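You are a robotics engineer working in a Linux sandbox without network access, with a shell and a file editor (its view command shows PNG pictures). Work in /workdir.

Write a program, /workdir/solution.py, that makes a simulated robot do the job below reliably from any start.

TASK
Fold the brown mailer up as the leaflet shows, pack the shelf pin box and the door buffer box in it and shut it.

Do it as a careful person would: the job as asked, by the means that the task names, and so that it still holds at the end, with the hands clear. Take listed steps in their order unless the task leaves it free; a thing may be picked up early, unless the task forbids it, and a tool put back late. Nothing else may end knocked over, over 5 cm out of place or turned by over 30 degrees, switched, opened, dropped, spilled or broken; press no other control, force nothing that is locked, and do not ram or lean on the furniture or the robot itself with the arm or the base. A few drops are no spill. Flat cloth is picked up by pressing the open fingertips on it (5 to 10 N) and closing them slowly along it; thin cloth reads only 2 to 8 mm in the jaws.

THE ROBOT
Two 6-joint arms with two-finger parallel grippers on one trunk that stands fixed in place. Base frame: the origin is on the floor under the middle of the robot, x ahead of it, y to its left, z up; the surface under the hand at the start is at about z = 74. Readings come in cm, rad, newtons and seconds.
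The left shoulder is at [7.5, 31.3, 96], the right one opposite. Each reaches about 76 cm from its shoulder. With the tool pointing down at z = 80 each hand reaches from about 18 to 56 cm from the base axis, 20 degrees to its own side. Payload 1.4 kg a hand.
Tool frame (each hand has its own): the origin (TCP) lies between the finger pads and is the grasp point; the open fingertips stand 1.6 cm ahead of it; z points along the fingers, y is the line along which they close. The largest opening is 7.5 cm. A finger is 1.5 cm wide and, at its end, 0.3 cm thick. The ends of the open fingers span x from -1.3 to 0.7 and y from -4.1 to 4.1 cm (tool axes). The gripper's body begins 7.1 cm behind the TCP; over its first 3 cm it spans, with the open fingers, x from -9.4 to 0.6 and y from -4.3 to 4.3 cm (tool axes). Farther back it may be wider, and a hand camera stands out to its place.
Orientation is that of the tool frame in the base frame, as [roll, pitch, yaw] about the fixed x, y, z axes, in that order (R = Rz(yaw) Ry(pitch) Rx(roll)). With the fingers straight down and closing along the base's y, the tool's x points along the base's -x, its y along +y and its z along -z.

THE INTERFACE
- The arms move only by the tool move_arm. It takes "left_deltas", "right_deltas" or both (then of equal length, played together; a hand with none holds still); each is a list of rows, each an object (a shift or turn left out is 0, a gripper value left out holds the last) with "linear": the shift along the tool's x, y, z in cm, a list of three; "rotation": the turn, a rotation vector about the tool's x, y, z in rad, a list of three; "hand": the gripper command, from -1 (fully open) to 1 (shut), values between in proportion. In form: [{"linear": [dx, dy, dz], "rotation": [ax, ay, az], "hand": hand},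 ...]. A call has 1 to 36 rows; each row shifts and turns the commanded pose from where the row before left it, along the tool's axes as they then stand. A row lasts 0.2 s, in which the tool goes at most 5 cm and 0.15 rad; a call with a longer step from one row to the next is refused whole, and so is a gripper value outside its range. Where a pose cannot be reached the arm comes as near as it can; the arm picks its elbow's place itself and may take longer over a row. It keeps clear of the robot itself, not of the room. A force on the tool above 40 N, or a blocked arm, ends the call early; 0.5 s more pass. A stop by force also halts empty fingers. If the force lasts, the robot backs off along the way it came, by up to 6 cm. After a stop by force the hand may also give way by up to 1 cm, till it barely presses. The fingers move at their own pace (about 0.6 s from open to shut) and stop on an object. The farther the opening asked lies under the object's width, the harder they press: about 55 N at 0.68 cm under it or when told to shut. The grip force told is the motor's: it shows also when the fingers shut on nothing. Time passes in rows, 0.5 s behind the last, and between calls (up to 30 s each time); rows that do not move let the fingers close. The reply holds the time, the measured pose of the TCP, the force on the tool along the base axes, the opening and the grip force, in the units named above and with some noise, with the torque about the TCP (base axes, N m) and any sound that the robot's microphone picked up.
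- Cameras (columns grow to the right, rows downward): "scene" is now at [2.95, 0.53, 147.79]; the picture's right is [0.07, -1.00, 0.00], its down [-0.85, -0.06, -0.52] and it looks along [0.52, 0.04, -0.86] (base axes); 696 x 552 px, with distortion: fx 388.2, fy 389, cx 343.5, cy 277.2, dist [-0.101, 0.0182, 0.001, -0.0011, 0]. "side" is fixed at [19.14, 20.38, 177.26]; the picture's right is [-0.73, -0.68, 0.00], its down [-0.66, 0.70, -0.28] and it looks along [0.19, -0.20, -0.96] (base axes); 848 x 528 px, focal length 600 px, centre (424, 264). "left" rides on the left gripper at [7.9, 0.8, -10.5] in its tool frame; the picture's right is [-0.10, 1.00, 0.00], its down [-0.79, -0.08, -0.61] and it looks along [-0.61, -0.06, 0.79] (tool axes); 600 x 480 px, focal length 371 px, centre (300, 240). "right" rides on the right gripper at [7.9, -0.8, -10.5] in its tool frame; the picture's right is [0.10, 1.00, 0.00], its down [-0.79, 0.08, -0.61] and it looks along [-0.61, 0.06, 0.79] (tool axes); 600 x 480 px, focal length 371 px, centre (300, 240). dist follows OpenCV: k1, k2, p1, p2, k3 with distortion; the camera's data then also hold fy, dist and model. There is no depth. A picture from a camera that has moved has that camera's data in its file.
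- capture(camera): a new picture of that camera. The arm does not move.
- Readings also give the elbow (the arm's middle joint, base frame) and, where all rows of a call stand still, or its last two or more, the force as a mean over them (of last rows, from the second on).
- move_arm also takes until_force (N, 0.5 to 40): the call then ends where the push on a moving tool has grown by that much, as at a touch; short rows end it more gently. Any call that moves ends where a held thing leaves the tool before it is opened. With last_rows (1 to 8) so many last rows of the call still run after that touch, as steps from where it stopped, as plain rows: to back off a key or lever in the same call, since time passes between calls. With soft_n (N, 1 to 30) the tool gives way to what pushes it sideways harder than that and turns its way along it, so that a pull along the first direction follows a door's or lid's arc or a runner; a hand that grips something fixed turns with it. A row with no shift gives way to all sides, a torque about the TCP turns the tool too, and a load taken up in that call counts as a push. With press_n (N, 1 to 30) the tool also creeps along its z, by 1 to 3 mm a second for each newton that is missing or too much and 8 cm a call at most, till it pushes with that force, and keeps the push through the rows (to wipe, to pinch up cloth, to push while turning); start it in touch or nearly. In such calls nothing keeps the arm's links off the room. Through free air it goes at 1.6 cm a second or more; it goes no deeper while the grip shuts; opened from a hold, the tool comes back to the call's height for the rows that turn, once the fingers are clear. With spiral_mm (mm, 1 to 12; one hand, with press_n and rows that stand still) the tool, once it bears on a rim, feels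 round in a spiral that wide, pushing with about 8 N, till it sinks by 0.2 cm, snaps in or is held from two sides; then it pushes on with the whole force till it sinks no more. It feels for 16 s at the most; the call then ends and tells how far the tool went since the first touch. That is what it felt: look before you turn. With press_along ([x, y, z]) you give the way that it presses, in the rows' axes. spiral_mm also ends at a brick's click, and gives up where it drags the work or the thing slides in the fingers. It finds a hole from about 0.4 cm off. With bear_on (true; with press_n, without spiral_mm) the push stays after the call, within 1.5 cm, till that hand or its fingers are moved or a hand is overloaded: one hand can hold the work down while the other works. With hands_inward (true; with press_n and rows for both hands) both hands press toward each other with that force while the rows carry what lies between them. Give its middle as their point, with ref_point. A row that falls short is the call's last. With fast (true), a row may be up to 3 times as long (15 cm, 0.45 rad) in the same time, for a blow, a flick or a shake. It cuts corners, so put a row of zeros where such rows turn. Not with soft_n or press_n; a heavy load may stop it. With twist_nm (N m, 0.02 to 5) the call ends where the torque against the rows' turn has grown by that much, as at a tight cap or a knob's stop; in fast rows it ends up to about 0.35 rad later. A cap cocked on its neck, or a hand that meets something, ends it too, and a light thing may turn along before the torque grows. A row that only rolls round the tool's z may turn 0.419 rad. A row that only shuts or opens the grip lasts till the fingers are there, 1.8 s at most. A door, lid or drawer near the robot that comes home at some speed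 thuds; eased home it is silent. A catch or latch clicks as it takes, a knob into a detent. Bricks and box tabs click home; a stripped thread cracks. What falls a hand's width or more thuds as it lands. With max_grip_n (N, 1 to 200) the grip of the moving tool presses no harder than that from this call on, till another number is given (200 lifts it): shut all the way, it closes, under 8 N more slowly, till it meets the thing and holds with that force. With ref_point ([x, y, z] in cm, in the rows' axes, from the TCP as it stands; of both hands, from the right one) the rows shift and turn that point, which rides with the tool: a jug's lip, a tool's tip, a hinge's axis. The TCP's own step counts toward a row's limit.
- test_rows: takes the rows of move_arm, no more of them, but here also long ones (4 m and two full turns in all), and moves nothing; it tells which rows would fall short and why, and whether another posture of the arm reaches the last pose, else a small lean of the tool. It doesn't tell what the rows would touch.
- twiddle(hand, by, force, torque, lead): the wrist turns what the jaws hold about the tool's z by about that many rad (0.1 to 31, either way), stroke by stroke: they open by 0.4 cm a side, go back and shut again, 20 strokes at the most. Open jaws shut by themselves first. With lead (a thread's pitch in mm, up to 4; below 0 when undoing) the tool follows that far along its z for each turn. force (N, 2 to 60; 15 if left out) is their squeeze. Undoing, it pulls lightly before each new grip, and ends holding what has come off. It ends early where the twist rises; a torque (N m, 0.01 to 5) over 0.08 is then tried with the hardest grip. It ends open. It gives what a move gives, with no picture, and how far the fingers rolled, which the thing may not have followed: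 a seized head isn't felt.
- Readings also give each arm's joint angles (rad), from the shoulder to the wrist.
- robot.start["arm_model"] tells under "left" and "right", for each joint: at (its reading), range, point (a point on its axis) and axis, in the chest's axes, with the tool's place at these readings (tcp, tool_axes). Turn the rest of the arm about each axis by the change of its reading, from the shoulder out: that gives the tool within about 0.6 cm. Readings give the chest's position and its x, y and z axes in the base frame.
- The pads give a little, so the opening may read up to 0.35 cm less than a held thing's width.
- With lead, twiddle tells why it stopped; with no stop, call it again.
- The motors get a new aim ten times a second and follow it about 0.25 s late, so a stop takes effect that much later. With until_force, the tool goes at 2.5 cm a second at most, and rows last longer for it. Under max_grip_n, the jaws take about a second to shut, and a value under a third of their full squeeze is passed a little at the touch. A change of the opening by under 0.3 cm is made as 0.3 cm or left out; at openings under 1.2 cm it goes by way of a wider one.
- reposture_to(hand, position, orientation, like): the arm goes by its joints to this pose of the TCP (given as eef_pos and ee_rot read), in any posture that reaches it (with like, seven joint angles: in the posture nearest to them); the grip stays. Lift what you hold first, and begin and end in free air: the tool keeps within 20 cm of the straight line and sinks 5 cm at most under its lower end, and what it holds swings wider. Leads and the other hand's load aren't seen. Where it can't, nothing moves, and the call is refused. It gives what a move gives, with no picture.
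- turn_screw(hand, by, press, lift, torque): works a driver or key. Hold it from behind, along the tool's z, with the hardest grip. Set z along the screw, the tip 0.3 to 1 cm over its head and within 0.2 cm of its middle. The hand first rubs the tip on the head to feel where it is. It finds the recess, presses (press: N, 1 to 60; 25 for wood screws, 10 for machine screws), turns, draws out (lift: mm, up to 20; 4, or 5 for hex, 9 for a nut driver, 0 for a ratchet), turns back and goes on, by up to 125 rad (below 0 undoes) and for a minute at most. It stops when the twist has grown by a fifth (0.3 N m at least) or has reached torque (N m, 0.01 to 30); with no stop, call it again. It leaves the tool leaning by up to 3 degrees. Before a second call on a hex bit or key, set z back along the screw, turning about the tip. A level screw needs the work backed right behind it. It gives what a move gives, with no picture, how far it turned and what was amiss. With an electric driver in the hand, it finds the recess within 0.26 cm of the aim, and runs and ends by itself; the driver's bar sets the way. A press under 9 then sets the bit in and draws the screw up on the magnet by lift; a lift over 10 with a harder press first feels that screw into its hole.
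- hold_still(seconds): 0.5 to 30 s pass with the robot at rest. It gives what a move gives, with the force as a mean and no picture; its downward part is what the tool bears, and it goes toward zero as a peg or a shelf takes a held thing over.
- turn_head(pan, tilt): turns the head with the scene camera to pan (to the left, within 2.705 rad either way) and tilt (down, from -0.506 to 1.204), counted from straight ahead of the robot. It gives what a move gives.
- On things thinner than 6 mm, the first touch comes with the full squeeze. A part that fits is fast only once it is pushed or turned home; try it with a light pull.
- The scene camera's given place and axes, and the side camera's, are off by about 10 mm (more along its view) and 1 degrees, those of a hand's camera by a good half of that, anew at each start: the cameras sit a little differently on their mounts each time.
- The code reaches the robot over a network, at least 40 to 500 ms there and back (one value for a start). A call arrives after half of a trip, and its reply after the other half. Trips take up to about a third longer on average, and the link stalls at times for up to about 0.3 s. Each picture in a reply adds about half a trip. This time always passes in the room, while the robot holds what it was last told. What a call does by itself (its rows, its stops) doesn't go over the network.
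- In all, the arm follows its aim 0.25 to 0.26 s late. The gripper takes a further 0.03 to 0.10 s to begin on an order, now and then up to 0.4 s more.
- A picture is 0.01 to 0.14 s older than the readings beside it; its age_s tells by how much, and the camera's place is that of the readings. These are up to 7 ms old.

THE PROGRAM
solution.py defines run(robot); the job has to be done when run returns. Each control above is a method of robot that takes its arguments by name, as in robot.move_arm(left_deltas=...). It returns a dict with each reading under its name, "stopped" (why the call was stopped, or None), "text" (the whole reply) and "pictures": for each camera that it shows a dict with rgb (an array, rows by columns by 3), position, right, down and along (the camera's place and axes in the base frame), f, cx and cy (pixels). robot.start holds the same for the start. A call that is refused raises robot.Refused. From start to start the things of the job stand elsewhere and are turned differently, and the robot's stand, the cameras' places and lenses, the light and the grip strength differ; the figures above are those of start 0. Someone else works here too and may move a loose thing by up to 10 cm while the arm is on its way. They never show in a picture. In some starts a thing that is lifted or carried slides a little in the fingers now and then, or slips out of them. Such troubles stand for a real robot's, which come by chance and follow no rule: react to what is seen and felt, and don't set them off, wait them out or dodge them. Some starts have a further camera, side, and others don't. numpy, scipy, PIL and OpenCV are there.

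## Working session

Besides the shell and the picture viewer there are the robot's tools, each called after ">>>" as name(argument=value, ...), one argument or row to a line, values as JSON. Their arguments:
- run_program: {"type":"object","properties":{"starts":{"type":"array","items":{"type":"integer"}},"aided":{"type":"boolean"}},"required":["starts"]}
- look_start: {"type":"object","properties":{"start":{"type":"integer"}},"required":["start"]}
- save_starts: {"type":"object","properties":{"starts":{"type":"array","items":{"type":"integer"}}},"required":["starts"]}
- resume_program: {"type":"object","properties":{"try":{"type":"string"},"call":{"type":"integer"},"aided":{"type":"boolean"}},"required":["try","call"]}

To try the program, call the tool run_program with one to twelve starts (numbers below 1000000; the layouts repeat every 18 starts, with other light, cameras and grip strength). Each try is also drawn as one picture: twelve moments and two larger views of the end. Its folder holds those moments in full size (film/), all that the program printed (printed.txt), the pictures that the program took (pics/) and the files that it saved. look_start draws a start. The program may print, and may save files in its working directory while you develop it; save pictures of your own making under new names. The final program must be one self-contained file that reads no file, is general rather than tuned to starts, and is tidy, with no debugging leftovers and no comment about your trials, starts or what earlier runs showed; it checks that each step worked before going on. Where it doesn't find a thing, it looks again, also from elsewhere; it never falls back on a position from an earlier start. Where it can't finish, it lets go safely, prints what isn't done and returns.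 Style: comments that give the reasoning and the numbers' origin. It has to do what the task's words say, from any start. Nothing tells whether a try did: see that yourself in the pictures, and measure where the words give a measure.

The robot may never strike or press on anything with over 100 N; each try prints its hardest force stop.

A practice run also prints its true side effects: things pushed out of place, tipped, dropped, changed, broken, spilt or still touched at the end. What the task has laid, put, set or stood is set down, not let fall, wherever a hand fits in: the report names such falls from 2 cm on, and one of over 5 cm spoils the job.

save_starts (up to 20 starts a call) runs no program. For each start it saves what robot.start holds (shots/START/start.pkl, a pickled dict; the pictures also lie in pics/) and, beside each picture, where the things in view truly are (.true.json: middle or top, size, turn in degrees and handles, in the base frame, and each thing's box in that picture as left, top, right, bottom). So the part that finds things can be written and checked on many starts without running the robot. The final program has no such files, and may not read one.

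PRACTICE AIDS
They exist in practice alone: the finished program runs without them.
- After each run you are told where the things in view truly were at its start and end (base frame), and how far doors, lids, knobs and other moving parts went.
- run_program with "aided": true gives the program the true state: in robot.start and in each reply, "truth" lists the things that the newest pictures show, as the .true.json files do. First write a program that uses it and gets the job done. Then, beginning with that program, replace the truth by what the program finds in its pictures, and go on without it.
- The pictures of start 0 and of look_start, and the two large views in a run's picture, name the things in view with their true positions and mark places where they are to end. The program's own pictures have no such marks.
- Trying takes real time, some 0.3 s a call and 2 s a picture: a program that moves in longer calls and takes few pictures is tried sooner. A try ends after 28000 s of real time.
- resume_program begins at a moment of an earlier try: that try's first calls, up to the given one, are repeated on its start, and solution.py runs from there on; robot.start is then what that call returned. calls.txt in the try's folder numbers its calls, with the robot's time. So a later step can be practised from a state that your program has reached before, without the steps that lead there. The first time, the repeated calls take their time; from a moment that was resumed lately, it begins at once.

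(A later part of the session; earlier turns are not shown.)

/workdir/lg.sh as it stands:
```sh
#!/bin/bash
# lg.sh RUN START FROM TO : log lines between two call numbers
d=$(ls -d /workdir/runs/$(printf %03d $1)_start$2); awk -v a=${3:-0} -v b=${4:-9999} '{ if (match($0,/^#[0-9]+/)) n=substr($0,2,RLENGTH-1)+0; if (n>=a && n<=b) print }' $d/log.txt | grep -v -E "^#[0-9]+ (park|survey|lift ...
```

```bash
cd /workdir; cat src/c5_pack.py src/c6_lid.py src/d_run.py; cat exp/devlib.py
```

```text
# ---------------------------------------------------------------- packing

ITEM_GRIP = 12      # N; the boxes are light cartons
SLOT = 4.3          # x of an item's middle: side by side, clear of each other and of the lid's wings


def lies_inside(job, seen):
    x, y, _ = job.local(seen.top)
    return abs(x) < HALF_X and abs(y) < HALF_Y


def pack(job, name):
    rig, hand = job.rig, job.hand_for[name]
    s, (length, width, height) = SIGN[hand], ITEMS[name][0]
    low = 0.5       # of the fingertips over what the item lies on

    def grasp(seen):
        """Across the width. Of the two ways round, the one with the camera nearer the shoulder is in the wrist's range."""
        x, y, _ = rig.arms[hand].points[0] - seen.top
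        home = np.degrees(np.arctan2(y, x)) + 15 * s
        return Pose(seen.top - (height - low) * UP, axes(-UP, turn(UP, home + wrap(seen.yaw - home, 180))[:, 0]), OPEN)

    seen = find_item(job.look(lid=8), name, TABLE + CARD)
    if not (seen and lies_inside(job, seen)):
        pose = hover(job, hand, name, put_aside(job, name, 22), grasp)
        rig.move(hand, pose.shifted(2.5 * UP))
        rig.move(hand, pose, step=0.8)
        if abs(rig.shut(hand, pose.but(gap=0), ITEM_GRIP) - width) > 0.6:
            raise Trouble(f"the fingers don't hold the {name} across its width")
        # With the camera outward, the broad side of the fingers has the box's length for room.
        inside = job.pose((s * SLOT, 0, CARD + low), -UP, s * ALONG_X)
        beside, over = job.shifted(inside, 16 * s, 0, 4), (WALL + 1.6) * UP
        try:
            rig.move(hand, pose.but(gap=0).shifted(3 * UP))
            rig.travel(**{hand: beside})
            rig.move(hand, job.shifted(inside, 13 * s, 0, 0).shifted(over), inside.shifted(over))
            rig.move(hand, inside.shifted(UP), step=1.5)
        except Trouble:
            if rig.opening(hand) > width - 0.6:
                set_down(job, hand, low)
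            raise
        rig.move(hand, inside, inside.shifted(-0.1 * UP), step=0.3)
        job.let_go(hand, width + 1.2, 11)
        seen = find_item(job.look(lid=8), name, TABLE + CARD)
    if not (seen and lies_inside(job, seen)):
        raise Trouble(f"the {name} is not in the mailer")


def set_down(job, hand, low):
    """Lowers what the hand holds till it rests on something."""
    pose = job.rig.goal[hand].but(gap=0)
    with suppress(Trouble):
        job.rig.move(hand, pose.shifted((TABLE + low - pose.tip[2]) * UP), step=0.5, until_force=12)


# ---------------------------------------------------------------- the lid

def hold_by_front(job, hand):
    s = SIGN[hand]
    grip = job.pose((s * 5.5, -HALF_Y, 4.0), leaning(hand, 38), s * ALONG_X, 4)
    job.rig.travel(**{hand: grip.back(7).shifted(12 * UP)})
    job.pinch(hand, grip, FULL_GRIP)
    job.rig.move(hand, grip.but(gap=0, push=-12 * UP))


def crease_wing(job, hand):
    """Twists a wing up, then squeezes it flat on the lid, so that it stays at about a right angle."""
    rig, s, wing = job.rig, SIGN[hand], f"{hand} wing"

    def fingers(lid):
        slant = np.interp(lid, [-45, -10, 20], [12, 27, 38])
        return -s * cos(slant), -sin(slant), 0

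    def at(lid, angle, gap=0):
        return job.pose((s * 13.3, 21.3, CARD / 2), fingers(lid), -ALONG_Y, gap, panel=wing, lid=lid, **{wing: angle})

    def astride(x, front, rear):
        return job.pose((s * (WING_X + x), 21.0, (front + rear) / 2), fingers(0), -ALONG_Y, front - rear, panel="lid", lid=0)

    lid, angle = job.shape["lid"], job.shape.get(wing, 0)
    job.pinch(hand, at(lid, angle, 5.5).but(rot=at(lid, max(angle, 30)).rot), 25, 5)
    # A lid that still leans back has to be bent past upright, to stand upright afterward.
    farthest = 24 if lid < -15 else 10
    rig.move(hand, *[at(*a) for a in (((lid + farthest) / 2, 30), (farthest, 35), (10, 60), (0, 90), (-8, 112), (0, 85), (0, 60))], step=1)
    job.let_go(hand, 3.5)
    job.shape.update({"lid": 0, wing: 55})
    rig.move(hand, astride(8, 2.4, -3.6))
    rig.move(hand, astride(4, 2.4, -3.6), astride(-0.7, 2.6, -3.0), step=0.7)
    rig.move(hand, astride(-1.5, 2.6, -0.2), astride(-3, 2.2, -0.2), step=0.5)
    job.shut_on_card(hand, astride(-3, 0.4, 0.4), 30)
    rig.wait(1)
    rig.move(hand, astride(-3, 2.4, -0.6), astride(0, 3, -1), astride(7, 3, -1), max_grip_n=FULL_GRIP)
    job.shape[wing] = 92


def crease_tuck(job):
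    """Bends the tuck only as far as it must go to get in, as its spring is what keeps the lid shut."""
    rig = job.rig

    def at(lid, tuck, gap=0):
        return job.pose((4, 29.3, CARD / 2), (-sin(25), -cos(25), 0), ALONG_X, gap, panel="tuck", lid=lid, tuck=tuck)

    job.pinch("right", at(job.shape["lid"], 0, 6).but(rot=at(15, 0).rot), 30, 5)
    rig.move("right", *[at(*a) for a in ((12, 0), (5, 30), (-25, 75), (-50, 115), (-20, 85), (8, 56))], step=1)
    job.let_go("left")
    # The lid is left leaning a little forward, ready to be pressed down.
    rig.move("right", at(25, 45), at(5, 56), step=1)
    job.let_go("right", 3.5, 5)
    job.shape.update(lid=5, tuck=56)


def crease_flaps(job):
    job.look(lid=8)
    hold_by_front(job, "right")
    crease_wing(job, "left")
    job.rig.travel(left=PARKED["left"])
    hold_by_front(job, "left")
    job.let_go("right")
    crease_wing(job, "right")
    crease_tuck(job)


def lower_lid(job):
    """Bears down on the corner between lid and tuck. Pushed from behind, the light box would slide."""
    rig, half = job.rig, 1.7

    def at(lid):
        rot, shift = job.frame("lid", lid=lid, back=90)
        corner = rot @ vec(0, TUCK_Y, 0) + shift
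        # One finger rests on the tuck at first, the other on the lid later on.
        forward = np.interp(lid, [0, 50], [18, 0])
        slope = min(64 + lid - 90 - forward, 90 - lid + forward)
        return job.pose(corner - half * np.tan(np.radians(slope)) * UP, leaning("right", 20, forward), ALONG_X, 2 * half)

    first = job.shape["lid"]
    rig.travel(right=at(first).shifted(4 * UP))
    rig.move("right", at(first), step=0.6)
    rig.move("right", *[at(lid) for lid in (10, 20, 30, 40, 50, 60, 70, 78, 85) if lid > first], step=0.5)
    rig.wait(20)
    rig.move("right", *[at(lid) for lid in (78, 70, 60, 50)], at(50).shifted(4 * UP), step=0.7)
    job.shape["lid"] = 50


def tuck_in(job):
    """One hand backs the box. Of the other, one finger bears on the lid and one bends the tuck inside the front wall."""
    rig = job.rig

    def at(lid, tuck, depth, push=0):
        rot, shift = job.frame("lid", lid=lid)
        rear = rot @ vec(0, TUCK_Y - 3, 0) + shift
        rot, shift = job.frame("tuck", lid=lid, tuck=tuck)
        front = rot @ vec(0, TUCK_Y + depth, 0) + shift
        _, span, rise = rear - front
        forward = max(np.degrees(np.arctan2(rise, span)), 0)
        middle = (front + rear) / 2 + UP * max(-rise, 0) / 2
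        return job.pose(middle, leaning("right", 28, forward), ALONG_X, np.hypot(span, rise), vec(0, push, -push / 3))

    stop = job.pose((0, HALF_Y + 0.5, 4.5), leaning("left", 30), -ALONG_X)
    rig.travel(right=at(40, 57, 3.5).shifted(3 * UP))
    rig.move("right", at(40, 57, 3.5), at(59, 62, 3.7), step=0.6)
    rig.travel(left=job.shifted(stop, -3, 1.2, 10))
    rig.move("left", job.shifted(stop, 0, 1.2, 0), stop, step=1.2)
    way = [at(*a) for a in ((59, 80, 3.8, 2.5), (59, 97, 3.8, 4.5), (59, 112, 3.8, 6.5), (66, 110, 3.4, 5.5), (74, 105, 2.6, 3.5))]
    rig.move_together({"right": way, "left": [stop.but(push=-pose.push * [1, 1, 0]) for pose in way]}, step=0.4)
    rig.move_together({"right": [at(75, 70, 2.6), at(76, 20, 2.6)], "left": [stop, job.shifted(stop, 0, 1, 0)]}, step=0.7)
    rig.move("right", at(90, 0, 2.6), at(90, 0, 2.6).but(push=-10 * UP), step=0.4)
    job.lift_off(*HANDS)
    job.shape.update(lid=90, tuck=90)


def shut_lid(job):
    if job.shape["lid"] < 40:
        job.look(lid=8)
        lower_lid(job)
    job.look()
    tuck_in(job)
    job.look()


# ---------------------------------------------------------------- the job

STEPS = [
    ("find the blank", survey),
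    ("move the two small boxes out of the way", make_room),
    ("fold up the back wall", fold_back_wall),
    ("fold up the front wall", fold_front_wall),
    ("fold in the ears", fold_ears),
    ("fold the sides over and click them home", fold_sides),
    *[(f"pack the {name}", lambda job, name=name: pack(job, name)) for name in ITEMS],
    ("fold in the lid's wings and tuck", crease_flaps),
    ("shut the lid", shut_lid),
]


def work(job, steps, tries=4):
    """Does the steps in order, each again if it ran into trouble. Returns those that are left undone."""
    for number, (what, step) in enumerate(steps):
        for _ in range(tries):
            try:
                step(job)
                break
            except (Trouble, job.rig.robot.Refused) as trouble:
                print(f"Trouble while trying to {what}: {trouble}")
                job.retreat()
        else:
            return [what for what, _ in steps[number:]]
    return []


def run(robot):
    undone = work(Job(Rig(robot)), STEPS)
    print("Not done: " + "; ".join(undone) if undone else "The mailer is folded, packed and shut.")

# ---- development only
import pickle, builtins, sys
np.set_printoptions(precision=2, suppress=True, linewidth=170)
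LOG=open('log.txt','w',buffering=1)
def print(*a,**k):
    builtins.print(*a,**k,file=LOG)
    if str(a[0]).startswith(('Trouble','Not done','The mailer')): builtins.print(*a)
TRUTH={}; TRIES=1
SHORT={'front wall':'front','back wall':'back','tuck flap':'tuck','outer wall':'outer','wall top':'rim','inner wall':'inner','lid wing':'wing'}
class Spy:
    def __init__(s,r): s.r=r; s.start=r.start; s.n=0; s.Refused=r.Refused; s.note(r.start)
    def note(s,rep):
        for t in rep.get('truth',[]) or []:
            n=t['name'].replace('brown mailer ','')
            for a,b in SHORT.items(): n=n.replace(a,b)
            TRUTH[n]=t
        extra=[l for l in rep['text'].split('\n') if not l.startswith(('clock','left_','right_','chest','head pan','left joints','right joints','truth','stops so far'))]
        if extra and 'left_eef_pos' in rep and s.n: print('   TEXT',s.n,' '.join(extra)[:170])
        return rep
    def __getattr__(s,k):
        def f(**kw):
            s.n+=1; return s.note(getattr(s.r,k)(**kw))
        return f
def tshape():
    m=TRUTH['brown mailer']
    return dict(x=m['centre'][0],y=m['centre'][1],yaw=m['yaw'],**{k:v['now'] for k,v in TRUTH.items() if 'now' in v})
def fmt(s):
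    g=lambda k:'%.0f'%s.get(k,0); o='%.1f %.1f %.0f'%(s['x'],s['y'],s['yaw'])
    for k in ('front','back','lid','tuck'):
        if abs(s.get(k,0))>1.5: o+=' '+k[0]+g(k)
    for tag,ks in (('E',[f'{h} {w} ear' for h in HANDS for w in('front','back')]),('L',['left outer','left rim','left inner']),('R',['right outer','right rim','right inner']),('W',['left wing','right wing'])):
        if max(abs(s.get(k,0)) for k in ks)>1.5: o+=' '+tag+','.join(map(g,ks))
    return o
def tr():
    if 'brown mailer' not in TRUTH: return ''
    m=TRUTH['brown mailer']
    return 'T '+fmt(tshape())+(' tilt%s'%m['tilt'] if m.get('tilt',0)>1 else '')
def tit(): return ' '.join('%s%s%.0f'%(n[0],TRUTH[n]['centre'],TRUTH[n]['yaw']) for n in ITEMS if n in TRUTH)
JOB=[None]; STATES={}; LOOKS=[]
def keep(rig):
    job=JOB[0]
    STATES[rig.robot.n]=pickle.dumps(dict(zero={h:rig.arms[h].zero for h in HANDS},mounts=rig.mounts,aim=rig.aim,guess=rig.guess,
        goal={h:vars(g) for h,g in rig.goal.items()},job={k:v for k,v in vars(job).items() if k!='rig'},truth=TRUTH))
def save():
    pickle.dump(STATES,open('state.pkl','wb')); pickle.dump(LOOKS,open('looks.pkl','wb'))
def caller():
    f=sys._getframe(2); ch=[]
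    while f and f.f_code.co_name not in('work','run'):
        if f.f_code.co_name not in('move','move_together','travel','<lambda>'): ch.append(f.f_code.co_name)
        f=f.f_back
    return '<'.join(ch[:2])
def hand_line(job,h):
    rig=job.rig
    if 'yaw' not in job.shape: return h[0]
    R=placements(job.shape)['base'][0]; f=lambda v,d=1:','.join('%.*f'%(d,x) for x in v)
    return '%s %s e%s F%s g%.2f'%(h[0],f(job.tip(h)),f(R.T@(rig.pose(h).tip-rig.goal[h].tip)),f(R.T@rig.force(h),0),rig.opening(h))
def st(job,h,tag=''): keep(job.rig); print('#%d'%job.rig.robot.n,tag,hand_line(job,h),tr())
_play,_wait,_look,_jlook=Rig.play,Rig.wait,Rig.look,Job.look
def _kept(rig,tracks,**k):
    who=caller()
    try: _play(rig,tracks,**k)
    finally:
        keep(rig); it=any(w in who for w in ('item','pack','hover'))
        print('#%d'%rig.robot.n,who,' '.join(hand_line(JOB[0],h) for h in tracks),'|',tit() if it else tr())
def _waited(rig,s): _wait(rig,s); keep(rig); print('#%d'%rig.robot.n,'wait',s,'|',tr())
def _looked(rig,camera):
    v=_look(rig,camera); LOOKS.append(dict(n=rig.robot.n,camera=camera,who=caller(),png=cv2.imencode('.jpg',v.rgb.astype(np.uint8),[1,97])[1],hidden=np.packbits(v.hidden>0),
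        view={k:x for k,x in vars(v).items() if k not in('rgb','warmth','hidden')},shape=dict(JOB[0].shape),truth=dict(TRUTH))); return v
def _jlooked(job,*a,**k):
    v=_jlook(job,*a,**k); print('  LOOK',fmt(job.shape),'|',tr()); return v
Rig.play,Rig.wait,Rig.look,Job.look=_kept,_waited,_looked,_jlooked
_fi=find_item
def find_item(*a):
    r=_fi(*a); print('  ITEM',a[1][:5],r and (np.round(r.top,1).tolist(),round(r.yaw),r.whole),'|',tit()); return r
def marked(what,step):
    def f(job):
        job.rig.wait(.5); print('STEP',what,'#%d'%job.rig.robot.n,'t%.0f'%job.rig.reading['clock'],tr(),tit())
        try: step(job)
        finally: save()
    return what,f
def begin(robot):
    JOB[0]=Job(Rig(Spy(robot))); return JOB[0]
def resume(robot):
    """job as it stood at call RESUME_CALL of an earlier try"""
    if 'RESUME_STATE' not in globals(): return begin(robot)
    d=pickle.loads(RESUME_STATE); TRUTH.update(d['truth'])
    rig=Rig(Spy(robot)); rig.robot.n=RESUME_CALL
    for h in HANDS: rig.arms[h].zero=d['zero'][h]
    rig.mounts=d['mounts']; rig.aim=d['aim']; rig.guess=d['guess']; rig.goal={h:Pose(**g) for h,g in d['goal'].items()}
    job=JOB[0]=Job(rig); vars(job).update(d['job'])
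    return job
def steps(job,a=0,b=99,tries=TRIES):
    left=work(job,[marked(*s) for s in STEPS[a:b]],tries)
    job.rig.wait(.5); print('END',left,'#%d'%job.rig.robot.n,'t%.0f'%job.rig.reading['clock'],tr(),tit()); save()
```

```bash
cd /workdir; cat src/b1_vision.py src/b4_find.py src/b5_things.py
```

```text
# ---------------------------------------------------------------- seeing

class View:
    """A picture with its camera, and how much each pixel looks like brown card."""

    def __init__(self, picture):
        self.rgb = picture["rgb"].astype(np.float32)
        self.position = vec(*picture["position"])
        given = np.array([picture["right"], picture["down"], picture["along"]], float).T
        u, _, vt = np.linalg.svd(given)
        self.axes = u @ vt
        self.focal = vec(picture["f"], picture.get("fy", picture["f"]))
        self.centre = vec(picture["cx"], picture["cy"])
        self.dist = picture.get("dist", [0] * 5)
        self.slack = 12 if self.position[2] > 135 else 60       # pixels that an outline may be off
        self.hidden = np.zeros(self.rgb.shape[:2], np.uint8)
        smooth = cv2.GaussianBlur(self.rgb, (0, 0), 0.8)
        # Red against blue, relative to the brightness, so that shadows drop out.
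        self.warmth = (smooth[..., 0] - smooth[..., 2]) / (smooth.sum(2) + 20)

    def project(self, points, camera=None):
        position, rot = camera or (self.position, self.axes)
        d = (points - position) @ rot
        x, y = (d[..., i] / np.maximum(d[..., 2], 1) for i in (0, 1))
        k1, k2, p1, p2, k3 = self.dist
        r2 = np.minimum(x * x + y * y, 2)
        gain = 1 + k1 * r2 + k2 * r2 ** 2 + k3 * r2 ** 3
        bent = [x * gain + 2 * p1 * x * y + p2 * (r2 + 2 * x * x), y * gain + p1 * (r2 + 2 * y * y) + 2 * p2 * x * y]
        return np.stack(bent, -1) * self.focal + self.centre


def sample(image, uv, outside=0):
    uv = uv.astype(np.float32)
    return cv2.remap(image, uv[..., 0], uv[..., 1], cv2.INTER_LINEAR, borderValue=outside)


def fill_hull(mask, uv, value=1):
    hull = cv2.convexHull(np.round(np.clip(uv, -5000, 5000) * 16).astype(np.int32))
    cv2.fillConvexPoly(mask, hull, value, shift=4)


def slab(name):
    """A panel's corners on both faces of the flat card."""
    return np.array([(x, y, z) for z in (0, CARD) for x, y in PANELS[name][3]])


def edge_points(name, spacing=0.6):
    """Points along a panel's edges, on both faces, each with a second one a little farther along."""
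    corners = np.array(PANELS[name][3])
    pairs = []
    for a, b in zip(corners, np.roll(corners, -1, 0)):
        count = max(1, round(np.linalg.norm(b - a) / spacing))
        for t in (np.arange(count) + 0.5) / count:
            p = a + (b - a) * t
            pairs += [[(*p, z), (*(p + 0.1 * unit(b - a)), z)] for z in (0, CARD)]
    return np.array(pairs)


SLABS = {name: slab(name) for name in PANELS}
EDGES = {name: edge_points(name) for name in PANELS}


def mailer_edges(shape):
    placed = placements(shape)
    return np.concatenate([EDGES[name] @ rot.T + shift for name, (rot, shift) in placed.items()])


def match_outline(view, camera, shape, reach):
    """Pairs the outline of the mailer, as modelled, with the nearest step from card to table.

    Returns the model points' indices, the pixels found, the normals there, and the
    number of points that should have been in sight."""
    mask = np.zeros(view.warmth.shape, np.uint8)
    middles = []
    for name, (rot, shift) in placements(shape).items():
        corners = SLABS[name] @ rot.T + shift
        fill_hull(mask, view.project(corners, camera))
        middles += [corners.mean(0)] * len(EDGES[name])
    points = mailer_edges(shape)
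    uv = view.project(points, camera)
    along, uv = uv[:, 1] - uv[:, 0], uv[:, 0]
    normal = along[:, ::-1] * [1, -1] / (np.linalg.norm(along, axis=1, keepdims=True) + 1e-9)
    normal *= np.sign(np.sum(normal * (uv - view.project(np.array(middles), camera)), 1))[:, None]
    outside = uv[:, None] + normal[:, None] * vec(1.6, 3.5)[:, None]
    free = (sample(mask, outside, 1) == 0).all(1) & (sample(view.hidden, outside, 1) == 0).all(1)
    index = np.flatnonzero(free & ((points[:, 0] - camera[0]) @ camera[1][:, 2] > 3))
    if not len(index):
        return index, np.zeros((0, 2)), np.zeros((0, 2)), 0
    steps = np.arange(-reach - 3, reach + 3.1, 0.5)
    rays = uv[index, None] + normal[index, None] * steps[:, None]
    sideways = normal[index, None, ::-1] * [1, -1]
    # The weakest of three parallel rays counts, which drops edges that run another way.
    profiles = [sample(view.warmth, rays + k * sideways) for k in (-3, 0, 3)]
    drop = np.min([p[:, :-8] - p[:, 8:] for p in profiles], 0)
    blocked = sample(view.hidden, rays, 1) > 0
    drop[blocked[:, :-8] | blocked[:, 8:]] = 0
    best = np.argmax(drop * (1 - 0.4 * np.abs(steps[4:-4]) / reach), 1)
    rows = np.arange(len(index))
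    window = np.clip(best[:, None] + np.arange(-4, 5), 0, drop.shape[1] - 1)
    weight = np.maximum(drop[rows[:, None], window], 0) ** 2 + 1e-12
    offset = (weight * steps[4:-4][window]).sum(1) / weight.sum(1)
    good = drop[rows, best] > 0.04
    found = uv[index] + normal[index] * offset[:, None]
    return index[good], found[good], normal[index][good], len(index)


def fit_outline(views, model, spread, reaches, extra=lambda p: np.zeros(0)):
    """Least squares on outlines. model(p) gives the mailer's shape and each view's camera.

    spread is the standard deviation that p has about zero beforehand; extra(p) gives further
    misses in pixels. Returns p and, for each view, the share of the outline in sight that
    lies where the fit puts it."""
    p = np.zeros(len(spread))
    for reach in reaches:
        shape, cameras = model(p)
        matches = [match_outline(v, c, shape, min(reach, v.slack)) for v, c in zip(views, cameras)]

        def misses(q):
            shape, cameras = model(q)
            points = mailer_edges(shape)[:, 0]
            return [np.sum((v.project(points[index], c) - found) * normal, 1)
                    for v, c, (index, found, normal, _) in zip(views, cameras, matches)] + [extra(q)]

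        miss = np.concatenate(misses(p))
        slope = np.stack([(np.concatenate(misses(p + d)) - miss) * 100 for d in np.diag(spread) / 100], 1)
        step = np.zeros(len(p))
        for _ in range(8):
            # Neighbouring points err together, so each counts as if 3 px uncertain.
            weight = 1 / (1 + ((miss + slope @ step) / max(reach / 4, 0.8)) ** 2) ** 2 / 9
            weight[len(weight) - len(extra(p)):] = 1
            normal = slope.T * weight
            step = -np.linalg.solve(normal @ slope + np.eye(len(p)), normal @ miss + p / spread)
        p = p + step * spread
    return p, [np.sum(np.abs(m) < 1.5) / max(match[3], 1) for m, match in zip(misses(p), matches)]


def nudged(camera, p):
    """A camera or tool pose, shifted by p[:3] and turned by p[3:] (rad) along its own axes."""
    return camera[0] + camera[1] @ p[:3], camera[1] @ exp_rot(p[3:6])


# ---------------------------------------------------------------- finding the blank, and calibrating on it

CELL = 0.5
GRID = np.stack(np.meshgrid(np.arange(-10, 105, CELL), np.arange(-75, 75, CELL), [TABLE], indexing="ij"), -1)[:, :, 0]
DOWN = axes(-UP, vec(-1, 0, 0))
# The corner of each open fingertip that stands highest in the hand's picture, from the tip.
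FINGER_ENDS = np.array([(0.63, -3.96, -0.05), (0.63, 3.96, -0.05)])


def card_map(view):
    """The picture laid on the table: 1 for brown, -1 for grey, 0 where it is not in sight."""
    uv = view.project(GRID)
    warmth, seen = sample(view.warmth, uv), sample(view.hidden, uv, 1) == 0
    near = seen & (np.abs(GRID[..., 0] - 45) < 18) & (np.abs(GRID[..., 1]) < 40)
    grey = np.percentile(warmth[near], 25)
    return np.clip((warmth - grey - 0.06) / 0.03, -1, 1).astype(np.float32) * seen


def search_mailer(view, shape, yaws, within):
    """The place and yaw where the mailer's shadow, as cast from the camera, best covers brown.

    Grey has to lie round it, which rules out the fence and the floor."""
    brown, best = card_map(view), (-np.inf, shape)
    for yaw in yaws:
        shadow = np.zeros(brown.shape, np.uint8)
        for name, (rot, shift) in placements({**shape, "yaw": yaw}).items():
            rays = SLABS[name] @ rot.T + shift - view.position
            on_table = view.position + rays * ((TABLE - view.position[2]) / rays[:, 2:])
            fill_hull(shadow, ((on_table - GRID[0, 0])[:, 1::-1]) / CELL)
        ring = cv2.dilate(shadow, np.ones((9, 9))) - shadow
        left, top, width, height = cv2.boundingRect(ring)
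        template = (shadow - 1.5 * ring).astype(np.float32)[top:top + height, left:left + width]
        score = cv2.matchTemplate(brown, template, cv2.TM_CCORR)
        rows, columns = np.indices(score.shape)
        score[np.hypot(rows - top, columns - left) * CELL > within] = -np.inf
        row, column = np.unravel_index(np.argmax(score), score.shape)
        if score[row, column] > best[0]:
            moved = {"x": shape["x"] + (row - top) * CELL, "y": shape["y"] + (column - left) * CELL, "yaw": yaw}
            best = score[row, column], {**shape, **moved}
    return best[1]


def changed(shape, names, by):
    return {**shape, **{name: shape.get(name, 0) + d for name, d in zip(names, by)}}


def refine_mailer(views, shape, loose=None, reaches=(10, 6, 4, 3, 3)):
    """Fits the mailer's place, and the creases named in loose (name -> how unsure, degrees)."""
    spread = {"x": 2, "y": 2, "yaw": 5, **(loose or {})}
    cameras = [(v.position, v.axes) for v in views]
    p, shares = fit_outline(views, lambda q: (changed(shape, spread, q), cameras), vec(*spread.values()), reaches)
    return changed(shape, spread, p), min(shares)


def finger_ends(views):
    """Pixels of the open fingertips, or None. The fingers stay dark while their background changes."""
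    light = np.max([cv2.GaussianBlur(v.rgb.mean(2), (0, 0), 0.7) / np.percentile(v.rgb.mean(2), 85) for v in views], 0)
    expected = views[0].project(FINGER_ENDS, views[0].mount)
    found = []
    for u, v in np.round(expected).astype(int):
        patch = light[v - 45:v + 45, u - 45:u + 45]
        count, labels, stats, _ = cv2.connectedComponentsWithStats((patch < 0.72 * np.percentile(patch, 75)).astype(np.uint8))
        if count < 2:
            return None
        rows, columns = np.nonzero(labels == 1 + np.argmax(stats[1:, cv2.CC_STAT_AREA]))
        found.append((columns[rows < rows.min() + 4].mean() + u - 45, rows.min() + v - 45))
    off = np.array(found) - expected
    return np.array(found) if np.abs(off).max() < 43 and abs(off[0, 1] - off[1, 1]) < 6 else None


def viewing_poses(rig, hand, target):
    """Poses from which the hand's camera sees the target, with the wrist bent another way in each."""
    foot = rig.arms[hand].points[0] * [1, 1, 0]
    out = unit((target - foot) * [1, 1, 0])
    across = np.cross(UP, out) * SIGN[hand]
    for lean, sideways, roll, height in ((0.1, 0, 0, 16), (0.3, 0.5, 60, 12), (0.25, -0.3, -50, 13), (0.6, 0.1, 10, 8)):
        rot = axes(lean * out + sideways * across - UP, turn(UP, roll * SIGN[hand]) @ -out)
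        sight = rot @ unit(vec(-7.4, 0, 12.1))      # from the camera past the tip
        offset = (target + sight * height / sight[2] - foot) * [1, 1, 0]
        tip = foot + unit(offset) * min(np.linalg.norm(offset), 42 + 15 * lean) + (TABLE + height) * UP
        tip[0] = max(tip[0], 28 + 12 * lean)
        yield Pose(tip, rot, OPEN)


def calibrate(rig, scene, hand_views, shape):
    """Finds the joints' zero errors and the cameras' true places from pictures of the flat blank.

    Returns the blank's place in the frame that all of them then agree on, and how well each picture fits."""
    place = ("x", "y", "yaw")
    views = [scene] + [v for hand in HANDS for v in hand_views[hand]]
    ends = {hand: finger_ends(hand_views[hand]) for hand in HANDS}

    def arm_part(p, hand):
        return np.split(p[9 + 12 * HANDS.index(hand):][:12], 2)

    def model(p):
        cameras = [nudged(scene.given, p[3:9])]
        for hand in HANDS:
            cameras += [rig.hand_camera(hand, v, *arm_part(p, hand)) for v in hand_views[hand]]
        return changed(shape, place, p), cameras

    def tip_misses(p):
        misses = [hand_views[h][0].project(FINGER_ENDS, nudged(hand_views[h][0].mount, arm_part(p, h)[1])) - ends[h]
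                  for h in HANDS if ends[h] is not None]
        return np.ravel(misses)

    # The errors to be expected, as the robot's description gives them.
    spread = np.r_[3, 3, 5, [1] * 3, [0.018] * 3, np.tile(np.r_[[0.04] * 6, [0.5] * 3, [0.01] * 3], 2)]
    p, shares = fit_outline(views, model, spread, (60, 45, 30, 20, 12, 8, 5, 4), tip_misses)
    rig.mounts["scene"] = p[3:9]
    for hand in HANDS:
        rig.arms[hand].zero, rig.mounts[hand] = arm_part(p, hand)
        rig.retell(hand)
    return changed(shape, place, p), shares


# ---------------------------------------------------------------- finding the other things

# Length, width and height, and which two colour channels stand out over which third.
ITEMS = {
    "shelf pin box": ((7.0, 4.5, 1.9), (1, 2, 0)),       # teal
    "door buffer box": ((7.5, 5.0, 1.8), (0, 2, 1)),     # purple
}


class Sighting:
    """The middle of an item's top, the yaw of its length, and whether all of it showed."""

    def __init__(self, top, yaw, whole):
        self.top, self.yaw, self.whole = top, yaw, whole


def find_item(view, name, floor=TABLE):
    """The item as the picture shows it, lying on floor, or None."""
    (length, width, height), (first, second, third) = ITEMS[name]
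    light = np.log(cv2.GaussianBlur(view.rgb, (0, 0), 0.8) + 8)
    # The least warm part of a picture is grey table or finger; it tells the camera's colour cast.
    low, high = np.percentile(view.warmth, (5, 30))
    light -= np.median(light[(view.warmth >= low) & (view.warmth <= high)], 0)
    tint = np.minimum(light[..., first], light[..., second]) - light[..., third]
    # Closing bridges the white lettering.
    coloured = cv2.morphologyEx((tint > 0.08).astype(np.uint8), cv2.MORPH_CLOSE, np.ones((3, 3)))
    _, labels = cv2.connectedComponents(coloured)
    plane = GRID + (floor - TABLE + height / 2) * UP
    on_table = (np.abs(GRID[..., 1]) < 60) & (GRID[..., 0] > 8) & (GRID[..., 0] < 80)
    uv = view.project(plane).astype(np.float32)
    found = cv2.remap(labels.astype(np.float32), uv[..., 0], uv[..., 1], cv2.INTER_NEAREST).astype(int) * on_table
    area = np.bincount(found.ravel()) * CELL ** 2
    area[0] = 0
    area[area > 3 * length * width] = 0
    if area.max() < 0.25 * length * width:
        return None
    blob = labels == area.argmax()
    blob &= tint > 0.4 * np.median(tint[blob])
    outline = np.zeros(blob.shape, np.uint8)
    fill_hull(outline, np.argwhere(blob)[:, ::-1], 255)
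    # The footprint is what the outline covers both at the item's foot and at its top.
    patch = plane[found == area.argmax()].mean(0) + np.stack(np.meshgrid(*[np.arange(-8, 8, 0.05)] * 2, [0]), -1)[:, :, 0]
    inside = np.all([sample(outline, view.project(patch + dz * UP)) > 127 for dz in (-height / 2, height / 2)], 0)
    if inside.sum() < 10:
        return None
    middle, sides, yaw = cv2.minAreaRect(patch[inside][:, :2].astype(np.float32))
    whole = abs(max(sides) - length) < 1 and abs(min(sides) - width) < 0.8
    return Sighting(vec(*middle, floor + height), yaw + 90 * (sides[0] < sides[1]), whole)


def find_leaflet(view):
    """The x at which the white leaflet's foot begins, behind the place of work, or None."""
    uv = view.project(GRID)
    white, seen = sample(view.rgb.min(2), uv), sample(view.hidden, uv, 1) == 0
    x, side = GRID[..., 0], np.abs(GRID[..., 1])
    table = np.median(white[seen & (x > 28) & (x < 58) & (side < 50)])
    behind = seen & (x > 45) & (side < 20)
    bright = behind & (white > max(1.2 * table, (table + np.percentile(white[behind], 95)) / 2))
    # Opening drops the specks of paint on the table.
    bright = cv2.morphologyEx(bright.astype(np.uint8), cv2.MORPH_OPEN, np.ones((2, 9))) > 0
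    return x[bright].min() if bright.sum() * CELL ** 2 > 100 else None
```

```bash
cd /workdir; W=190 ./lg.sh 50 0 | tail -45
```

```text
#75 curl_wing<take_wing r 12.4,20.5,-0.3 e0.1,-0.5,-0.6 F-3,2,28 g7.48 | T 31.0 -0.6 -92
#76 curl_wing<take_wing r 12.0,20.6,-0.3 e0.1,-0.4,-0.6 F-2,-1,26 g6.30 | T 31.0 -0.6 -93
#77 curl_wing<take_wing r 10.8,20.9,1.5 e-0.6,-0.1,-0.5 F2,-2,18 g4.68 | T 31.0 -0.6 -93
#78 curl_wing<take_wing r 11.5,21.0,5.9 e0.1,-0.0,-0.2 F0,-0,-2 g7.50 | T 31.0 -0.6 -93
#79 scoop_wing<take_wing r 15.7,20.6,5.2 e0.1,0.1,0.0 F-1,-5,1 g5.10 | T 31.0 -0.6 -93
#80 scoop_wing<take_wing r 15.4,20.4,2.2 e0.2,-0.1,-0.2 F2,5,1 g5.06 | T 31.0 -0.6 -93
#81 scoop_wing<take_wing r 10.4,20.3,4.6 e-0.4,-0.2,0.8 F1,6,-4 g5.10 | T 31.0 -0.6 -92
#82 shut<shut_on_card r 12.1,20.4,2.0 e-0.2,-0.1,0.2 F1,-2,1 g2.39 | T 31.0 -0.6 -92
#83 wait 0.5 | T 31.0 -0.6 -92
#84 let_go<take_wing r 17.1,20.2,5.1 e-0.1,-0.3,-0.2 F-1,1,-2 g3.00 | T 31.0 -0.6 -92
#85 press<curl_wing r 12.3,19.3,9.0 e-0.1,-0.2,-0.2 F-2,5,1 g7.48 | T 31.0 -0.6 -92
#86 press<curl_wing r 12.4,19.4,1.6 e0.1,-0.1,0.3 F1,-2,2 g7.48 | T 31.0 -0.6 -92
#87 press<curl_wing r 12.4,19.4,0.3 e0.0,-0.1,0.2 F0,-2,10 g7.48 | T 31.0 -0.6 -92
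#88 curl_wing<take_wing r 12.5,19.1,-0.0 e0.1,-0.4,-0.3 F-2,-1,26 g7.46 | T 31.0 -0.6 -92
#89 curl_wing<take_wing r 12.1,19.0,-0.2 e0.2,-0.5,-0.5 F-1,-1,25 g6.34 | T 31.0 -0.6 -93
#90 curl_wing<take_wing r 10.9,19.3,1.6 e-0.5,-0.2,-0.5 F2,-2,18 g4.75 | T 31.0 -0.6 -93
#91 curl_wing<take_wing r 11.5,19.3,6.0 e0.1,-0.2,-0.1 F0,0,-2 g7.50 | T 31.0 -0.6 -93
#92 scoop_wing<take_wing r 15.6,20.6,5.5 e0.0,0.1,0.4 F-2,-5,1 g5.08 | T 31.0 -0.6 -93
#93 scoop_wing<take_wing r 15.5,20.6,2.3 e0.3,0.1,-0.1 F1,6,1 g5.06 | T 31.0 -0.6 -93
#94 scoop_wing<take_wing r 10.3,20.4,4.7 e-0.5,-0.1,0.8 F0,5,-2 g5.08 | T 31.0 -0.6 -92
#95 shut<shut_on_card r 12.2,20.6,2.2 e-0.0,0.1,0.4 F-0,-6,2 g2.39 | T 31.0 -0.6 -92
#96 wait 0.5 | T 31.0 -0.6 -92
#97 let_go<take_wing r 17.0,20.5,5.3 e-0.2,0.0,0.0 F-2,-2,0 g3.00 | T 31.0 -0.6 -92
#98 press<curl_wing r 12.3,20.3,9.2 e-0.1,-0.2,0.1 F-2,4,-1 g7.50 | T 31.0 -0.6 -92
#99 press<curl_wing r 12.2,20.6,1.9 e-0.2,0.1,0.6 F0,-0,1 g7.50 | T 31.0 -0.6 -92
#100 press<curl_wing r 12.4,20.3,0.3 e-0.0,-0.2,0.2 F1,-4,9 g7.48 | T 31.0 -0.6 -92
#101 curl_wing<take_wing r 12.4,20.0,0.0 e-0.0,-0.5,-0.3 F-3,2,27 g7.46 | T 31.0 -0.6 -92
#102 curl_wing<take_wing r 11.9,20.0,0.0 e0.0,-0.5,-0.3 F-2,1,26 g6.47 | T 31.0 -0.6 -92
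#103 curl_wing<take_wing r 10.8,20.3,1.6 e-0.7,-0.2,-0.5 F1,-1,17 g4.91 | T 31.0 -0.6 -92
#104 curl_wing<take_wing r 11.5,20.5,6.3 e0.1,-0.0,0.1 F-0,0,-3 g7.50 | T 31.0 -0.6 -92
#105 scoop_wing<take_wing r 15.5,20.5,5.3 e-0.1,-0.0,0.1 F-2,-6,1 g5.00 | T 31.0 -0.6 -92
#106 scoop_wing<take_wing r 15.3,20.4,2.2 e0.1,-0.1,-0.2 F0,-2,1 g5.00 | T 31.0 -0.6 -92
#107 scoop_wing<take_wing r 10.3,20.4,4.7 e-0.5,-0.1,0.8 F1,-0,-1 g5.00 | T 31.0 -0.5 -92
#108 shut<shut_on_card r 12.0,20.5,2.2 e-0.2,-0.0,0.4 F1,3,-1 g1.72 | T 31.1 -0.5 -92
#109 wait 0.5 | T 31.1 -0.5 -92
#110 let_go<take_wing r 17.2,20.4,5.4 e0.0,-0.1,0.1 F0,4,-4 g3.00 | T 31.1 -0.5 -92
Trouble while trying to fold up the back wall: no finger got under the wing
#111 let_go<retreat l -6.6,-2.2,5.9 e-0.2,-0.0,-0.3 F0,-1,-2 g2.50 | T 30.9 -0.5 -92
#112 retreat l -6.5,-2.2,11.0 e-0.0,-0.1,-0.2 F-1,-1,-2 g2.50 | T 30.9 -0.5 -92
#113 retreat l -45.4,-10.3,24.9 e-0.2,0.1,-0.1 F-0,2,-2 g7.50 | T 30.9 -0.5 -92
#114 let_go<retreat r 21.9,20.4,9.0 e-0.2,-0.0,0.1 F1,3,-1 g5.50 | T 30.9 -0.5 -92
#115 retreat r 21.8,20.4,14.1 e-0.3,-0.1,0.2 F2,4,-2 g5.50 | T 30.9 -0.5 -92
#116 retreat r 46.7,-5.5,25.1 e-0.0,0.1,0.1 F2,3,2 g7.50 | T 30.9 -0.5 -92
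#117 wait 0.5 | T 30.9 -0.5 -92
END ['fold up the back wall', 'fold up the front wall', 'fold in the ears', 'fold the sides over and click them home', 'pack the shelf pin box', 'pack the door buffer box', "fold in the lid'
```

```bash
cd /workdir; ls runs | tail -12; ls runs/050_start0 runs/050_start0/film
```

```text
043_start4
044_start4
045_start4
046_start4
047_start4
048_start4
049_start0
049_start13
049_start6
050_start0
050_start13
050_start6
runs/050_start0:
calls.txt
film
film.png
log.txt
looks.pkl
pics
printed.txt
solution.py
state.pkl

runs/050_start0/film:
00_0s.png
01_22s.png
02_43s.png
03_56s.png
04_62s.png
05_82s.png
06_95s.png
07_119s.png
08_151s.png
09_190s.png
10_225s.png
11_276s.png
```

```bash
cd /workdir; W=190 ./lg.sh 50 0 40 72 | grep -v ITEM | head -40; grep -E "curl|scoop" runs/032_start4/log.txt | head -20 | cut -c1-170
```

```text
#40 wait 0.5 | T 31.7 6.2 -125
STEP fold up the back wall #40 t76 T 31.7 6.2 -125 s[38.4, 38.9, 74.9]140 d[36.0, -41.8, 74.9]30
  LOOK 30.9 7.3 -123 | T 31.7 6.2 -125
#42 press<drag_mailer l -21.3,3.8,9.6 e-0.3,-0.2,0.3 F-0,2,0 g0.00 r 13.3,9.7,9.4 e0.3,0.2,0.1 F1,-0,1 g0.00 | T 31.7 6.2 -125
#43 press<drag_mailer l -21.0,3.8,1.7 e-0.0,-0.2,0.2 F-1,-0,2 g0.00 r 13.1,9.7,1.6 e0.1,0.2,0.1 F1,-1,1 g0.00 | T 31.7 6.2 -125
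#44 press<drag_mailer l -21.1,3.9,-0.0 e-0.1,-0.1,-0.3 F0,-1,6 g0.00 r 13.2,9.7,0.2 e0.2,0.2,-0.1 F-0,1,8 g0.00 | T 31.7 6.2 -125
#45 slide<drag_mailer l -14.2,-3.7,0.1 e-1.2,1.4,0.1 F-3,1,19 g0.00 r 13.0,17.9,0.2 e0.5,-0.0,0.0 F-1,1,10 g0.00 | T 30.4 0.4 -101
  LOOK 29.8 1.4 -98 | T 30.3 0.3 -100
#49 press<drag_mailer l -14.2,4.8,9.3 e-0.2,0.3,-0.0 F-0,0,2 g0.00 r 21.1,4.0,9.6 e0.1,0.0,0.3 F1,0,1 g0.00 | T 30.3 0.3 -100
#50 press<drag_mailer l -14.2,4.6,1.2 e-0.2,0.1,-0.3 F0,-0,2 g0.00 r 21.1,4.1,1.7 e0.1,0.1,0.2 F0,1,2 g0.00 | T 30.3 0.3 -100
#51 press<drag_mailer l -14.2,4.5,0.1 e-0.2,-0.0,-0.2 F-0,-3,9 g0.00 r 21.3,4.3,0.3 e0.3,0.3,-0.0 F-1,0,2 g0.00 | T 30.3 0.3 -100
#52 slide<drag_mailer l -13.3,3.8,0.2 e-0.2,1.2,0.1 F-3,-0,16 g0.00 r 21.9,7.4,0.2 e0.3,0.3,-0.1 F-1,3,9 g0.00 | T 30.6 -0.7 -95
  LOOK 30.0 0.3 -93 | T 30.5 -0.8 -95
#56 press<fold_back_wall l -5.3,-2.1,9.1 e-0.3,0.1,-0.2 F0,-0,3 g0.00 | T 30.5 -0.8 -95
#57 press<fold_back_wall l -5.1,-2.1,1.8 e-0.1,0.1,0.3 F-0,0,2 g0.00 | T 30.5 -0.8 -95
#58 press<fold_back_wall l -5.2,-2.3,0.3 e-0.2,-0.1,0.0 F1,0,26 g0.00 | T 30.5 -0.8 -95
#59 press<curl_wing r 12.5,19.5,8.9 e0.1,-0.5,-0.2 F2,-5,-1 g7.50 | T 30.5 -0.8 -95
#60 press<curl_wing r 12.3,19.9,1.5 e-0.1,-0.1,0.2 F1,-3,2 g7.50 | T 30.5 -0.8 -95
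#61 press<curl_wing r 12.3,20.1,0.3 e-0.1,0.1,0.1 F-1,-3,13 g7.48 | T 30.5 -0.8 -95
#62 curl_wing<take_wing r 12.5,19.8,-0.2 e0.1,-0.2,-0.5 F-3,0,28 g7.48 | T 30.5 -0.8 -95
#63 curl_wing<take_wing r 12.0,19.5,-0.4 e0.2,-0.5,-0.7 F-1,2,27 g6.93 | T 30.5 -0.8 -95
#64 curl_wing<take_wing r 11.1,19.9,1.7 e-0.5,-0.1,-0.5 F2,-2,19 g5.52 | T 30.5 -0.8 -95
#65 curl_wing<take_wing r 11.8,20.1,6.0 e0.2,0.1,-0.2 F-0,-0,-3 g7.50 | T 30.5 -0.8 -95
#66 scoop_wing<take_wing r 15.6,20.6,5.2 e0.0,0.1,0.1 F-0,-6,2 g5.00 | T 30.5 -0.8 -95
#67 scoop_wing<take_wing r 15.4,20.5,2.1 e0.2,0.0,-0.2 F-1,-6,5 g4.98 | T 30.5 -0.8 -95
#68 scoop_wing<take_wing r 10.5,20.3,4.6 e-0.4,-0.2,0.7 F0,5,-2 g5.00 | T 31.0 -0.6 -92
#69 shut<shut_on_card r 12.2,20.8,2.1 e-0.0,0.3,0.2 F1,3,-1 g2.31 | T 31.0 -0.6 -92
#70 wait 0.5 | T 31.0 -0.6 -92
#71 let_go<take_wing r 17.2,20.3,5.0 e0.0,-0.2,-0.2 F-0,-0,-2 g3.00 | T 31.0 -0.6 -92
#72 press<curl_wing r 12.3,20.8,9.0 e-0.0,-0.2,-0.2 F-1,1,-0 g7.50 | T 31.0 -0.6 -92
```

```bash
cd /workdir; ls exp; d=runs/032_start4; sed -n '/^def pinch_up/,/^def [a-z_]*(/p' $d/solution.py | head -60; tail -25 $d/solution.py | cut -c1-200; cat $d/log.txt | cut -c1-170 | head -40
```

```text
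all.py
common.py
devlib.py
e1.py
e10.py
e11.py
e12.py
e2.py
e3.py
e4.py
e5.py
e6.py
e7.py
e8.py
e9.py
f1.py
f2.py
g1.py
g2.py
g3.py
g4.py
g5.py
g6.py
g7.py
h1.py
h2.py
h3.py
h4.py
h5.py
h6.py
h7.py
h8.py
h9.py
i1.py
i2.py
i3.py
i4.py
        rig.travel(**{h:parked(h)})
    shape,q=calibrate(rig,scene,views,shape); print(fmt(shape),np.array(q),tr())
    job=JOB[0]=Job(rig,shape); rig.look('scene'); rig.wait(.5); keep(rig); print('#%d'%rig.robot.n)
    return job
def resume(robot):
    """job as it stood at call RESUME_CALL of an earlier try"""
    d=pickle.loads(RESUME_STATE); TRUTH.update(d['truth'])
    rig=Rig(Spy(robot)); rig.robot.n=RESUME_CALL
    for h in HANDS: rig.arms[h].zero=d['zero'][h]
    rig.mounts=d['mounts']; rig.aim=d['aim']; rig.guess=d['guess']; rig.goal={h:Pose(**g) for h,g in d['goal'].items()}
    job=JOB[0]=Job(rig,None); vars(job).update(d['job'])
    return job
def jt(rig,h):
    a=rig.arms[h]; q=rig.angles(h); qc,_=a.inverse(rig.aim[h][0]+rig.aim[h][1]@TIP,rig.aim[h][1],q)
    tip,R,Jm=a.forward(q); F=rig.force(h)
    tau=Jm.T@np.r_[F,vec(*rig.reading[h+'_wrist_torque'])*100+np.cross(-R@TIP,F)]/100
    return 'F%s dq%s tau%s raw%s'%(np.round(F).astype(int),np.round(np.degrees(q-qc),1),np.round(tau,1),np.round(a.forward(q+a.error(q))[0]-vec(0,0,74),2))
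DEV_A=(5,12,22,40)
def run(robot):
    job=resume(robot); rig=job.rig
    for h,cr,L,sq,pr,b,tilt in (('right',(WING_X,20),WING,13,28,4,15),('left',(-WING_X,20),WING,9,22,4,15),('right',(EAR_X,9.3),EAR,7,16,2,5),('left',(-INNER_X,0),6.05,12,26,4,0),('right',(INNER_X,0),
        ok=job.pinch_up(h,cr,ALONG_X*SIGN[h],L,-ALONG_Y,tilt=tilt,squeeze=sq,press=pr,bend=b); st(job,h,str(ok))
        job.park(); job.look()
RESUME_CALL=23
RESUME_STATE=b'\x80\x04\x95n\x17\x00\x00\x00\x00\x00\x00}\x94(\x8c\x04zero\x94}\x94(\x8c\x04left\x94\x8c\x16numpy._core.multiarray\x94\x8c\x0c_reconstruct\x94\x93\x94\x8c\x05numpy\x94\x8c\x07ndarray\x
#26 down 0.21 r [12.3 19.9  0. ] e [-0.1 -0.1 -0.1] F [-1  1 14] g7.49 T 30.3 -1.3 -91.0 
#28 shut r [11.9 19.4 -0.5] e [ 0.  -0.6 -0.5] F [ 1  2 28] g6.40 T 30.3 -1.4 -92.0 
#29 lean 5 r [11.8 19.7  0.3] e [-0.  -0.3 -0.2] F [ 1  0 24] g6.37 T 30.3 -1.4 -92.0 rw=9
#30 lean 12 r [11.7 19.7  0.7] e [-0.  -0.3 -0.2] F [ 1  1 24] g6.31 T 30.3 -1.4 -92.0 rw=17
#31 lean 22 r [12.2 19.9  1.3] e [ 0.6 -0.1 -0.2] F [ 1 -1 20] g5.05 T 30.3 -1.4 -92.0 rw=27
#32 lean 40 r [11.3 20.7  1.9] e [ 0.3  0.7 -0.6] F [ 7 -5 24] g4.89 T 30.6 -1.2 -91.0 rw=43
```

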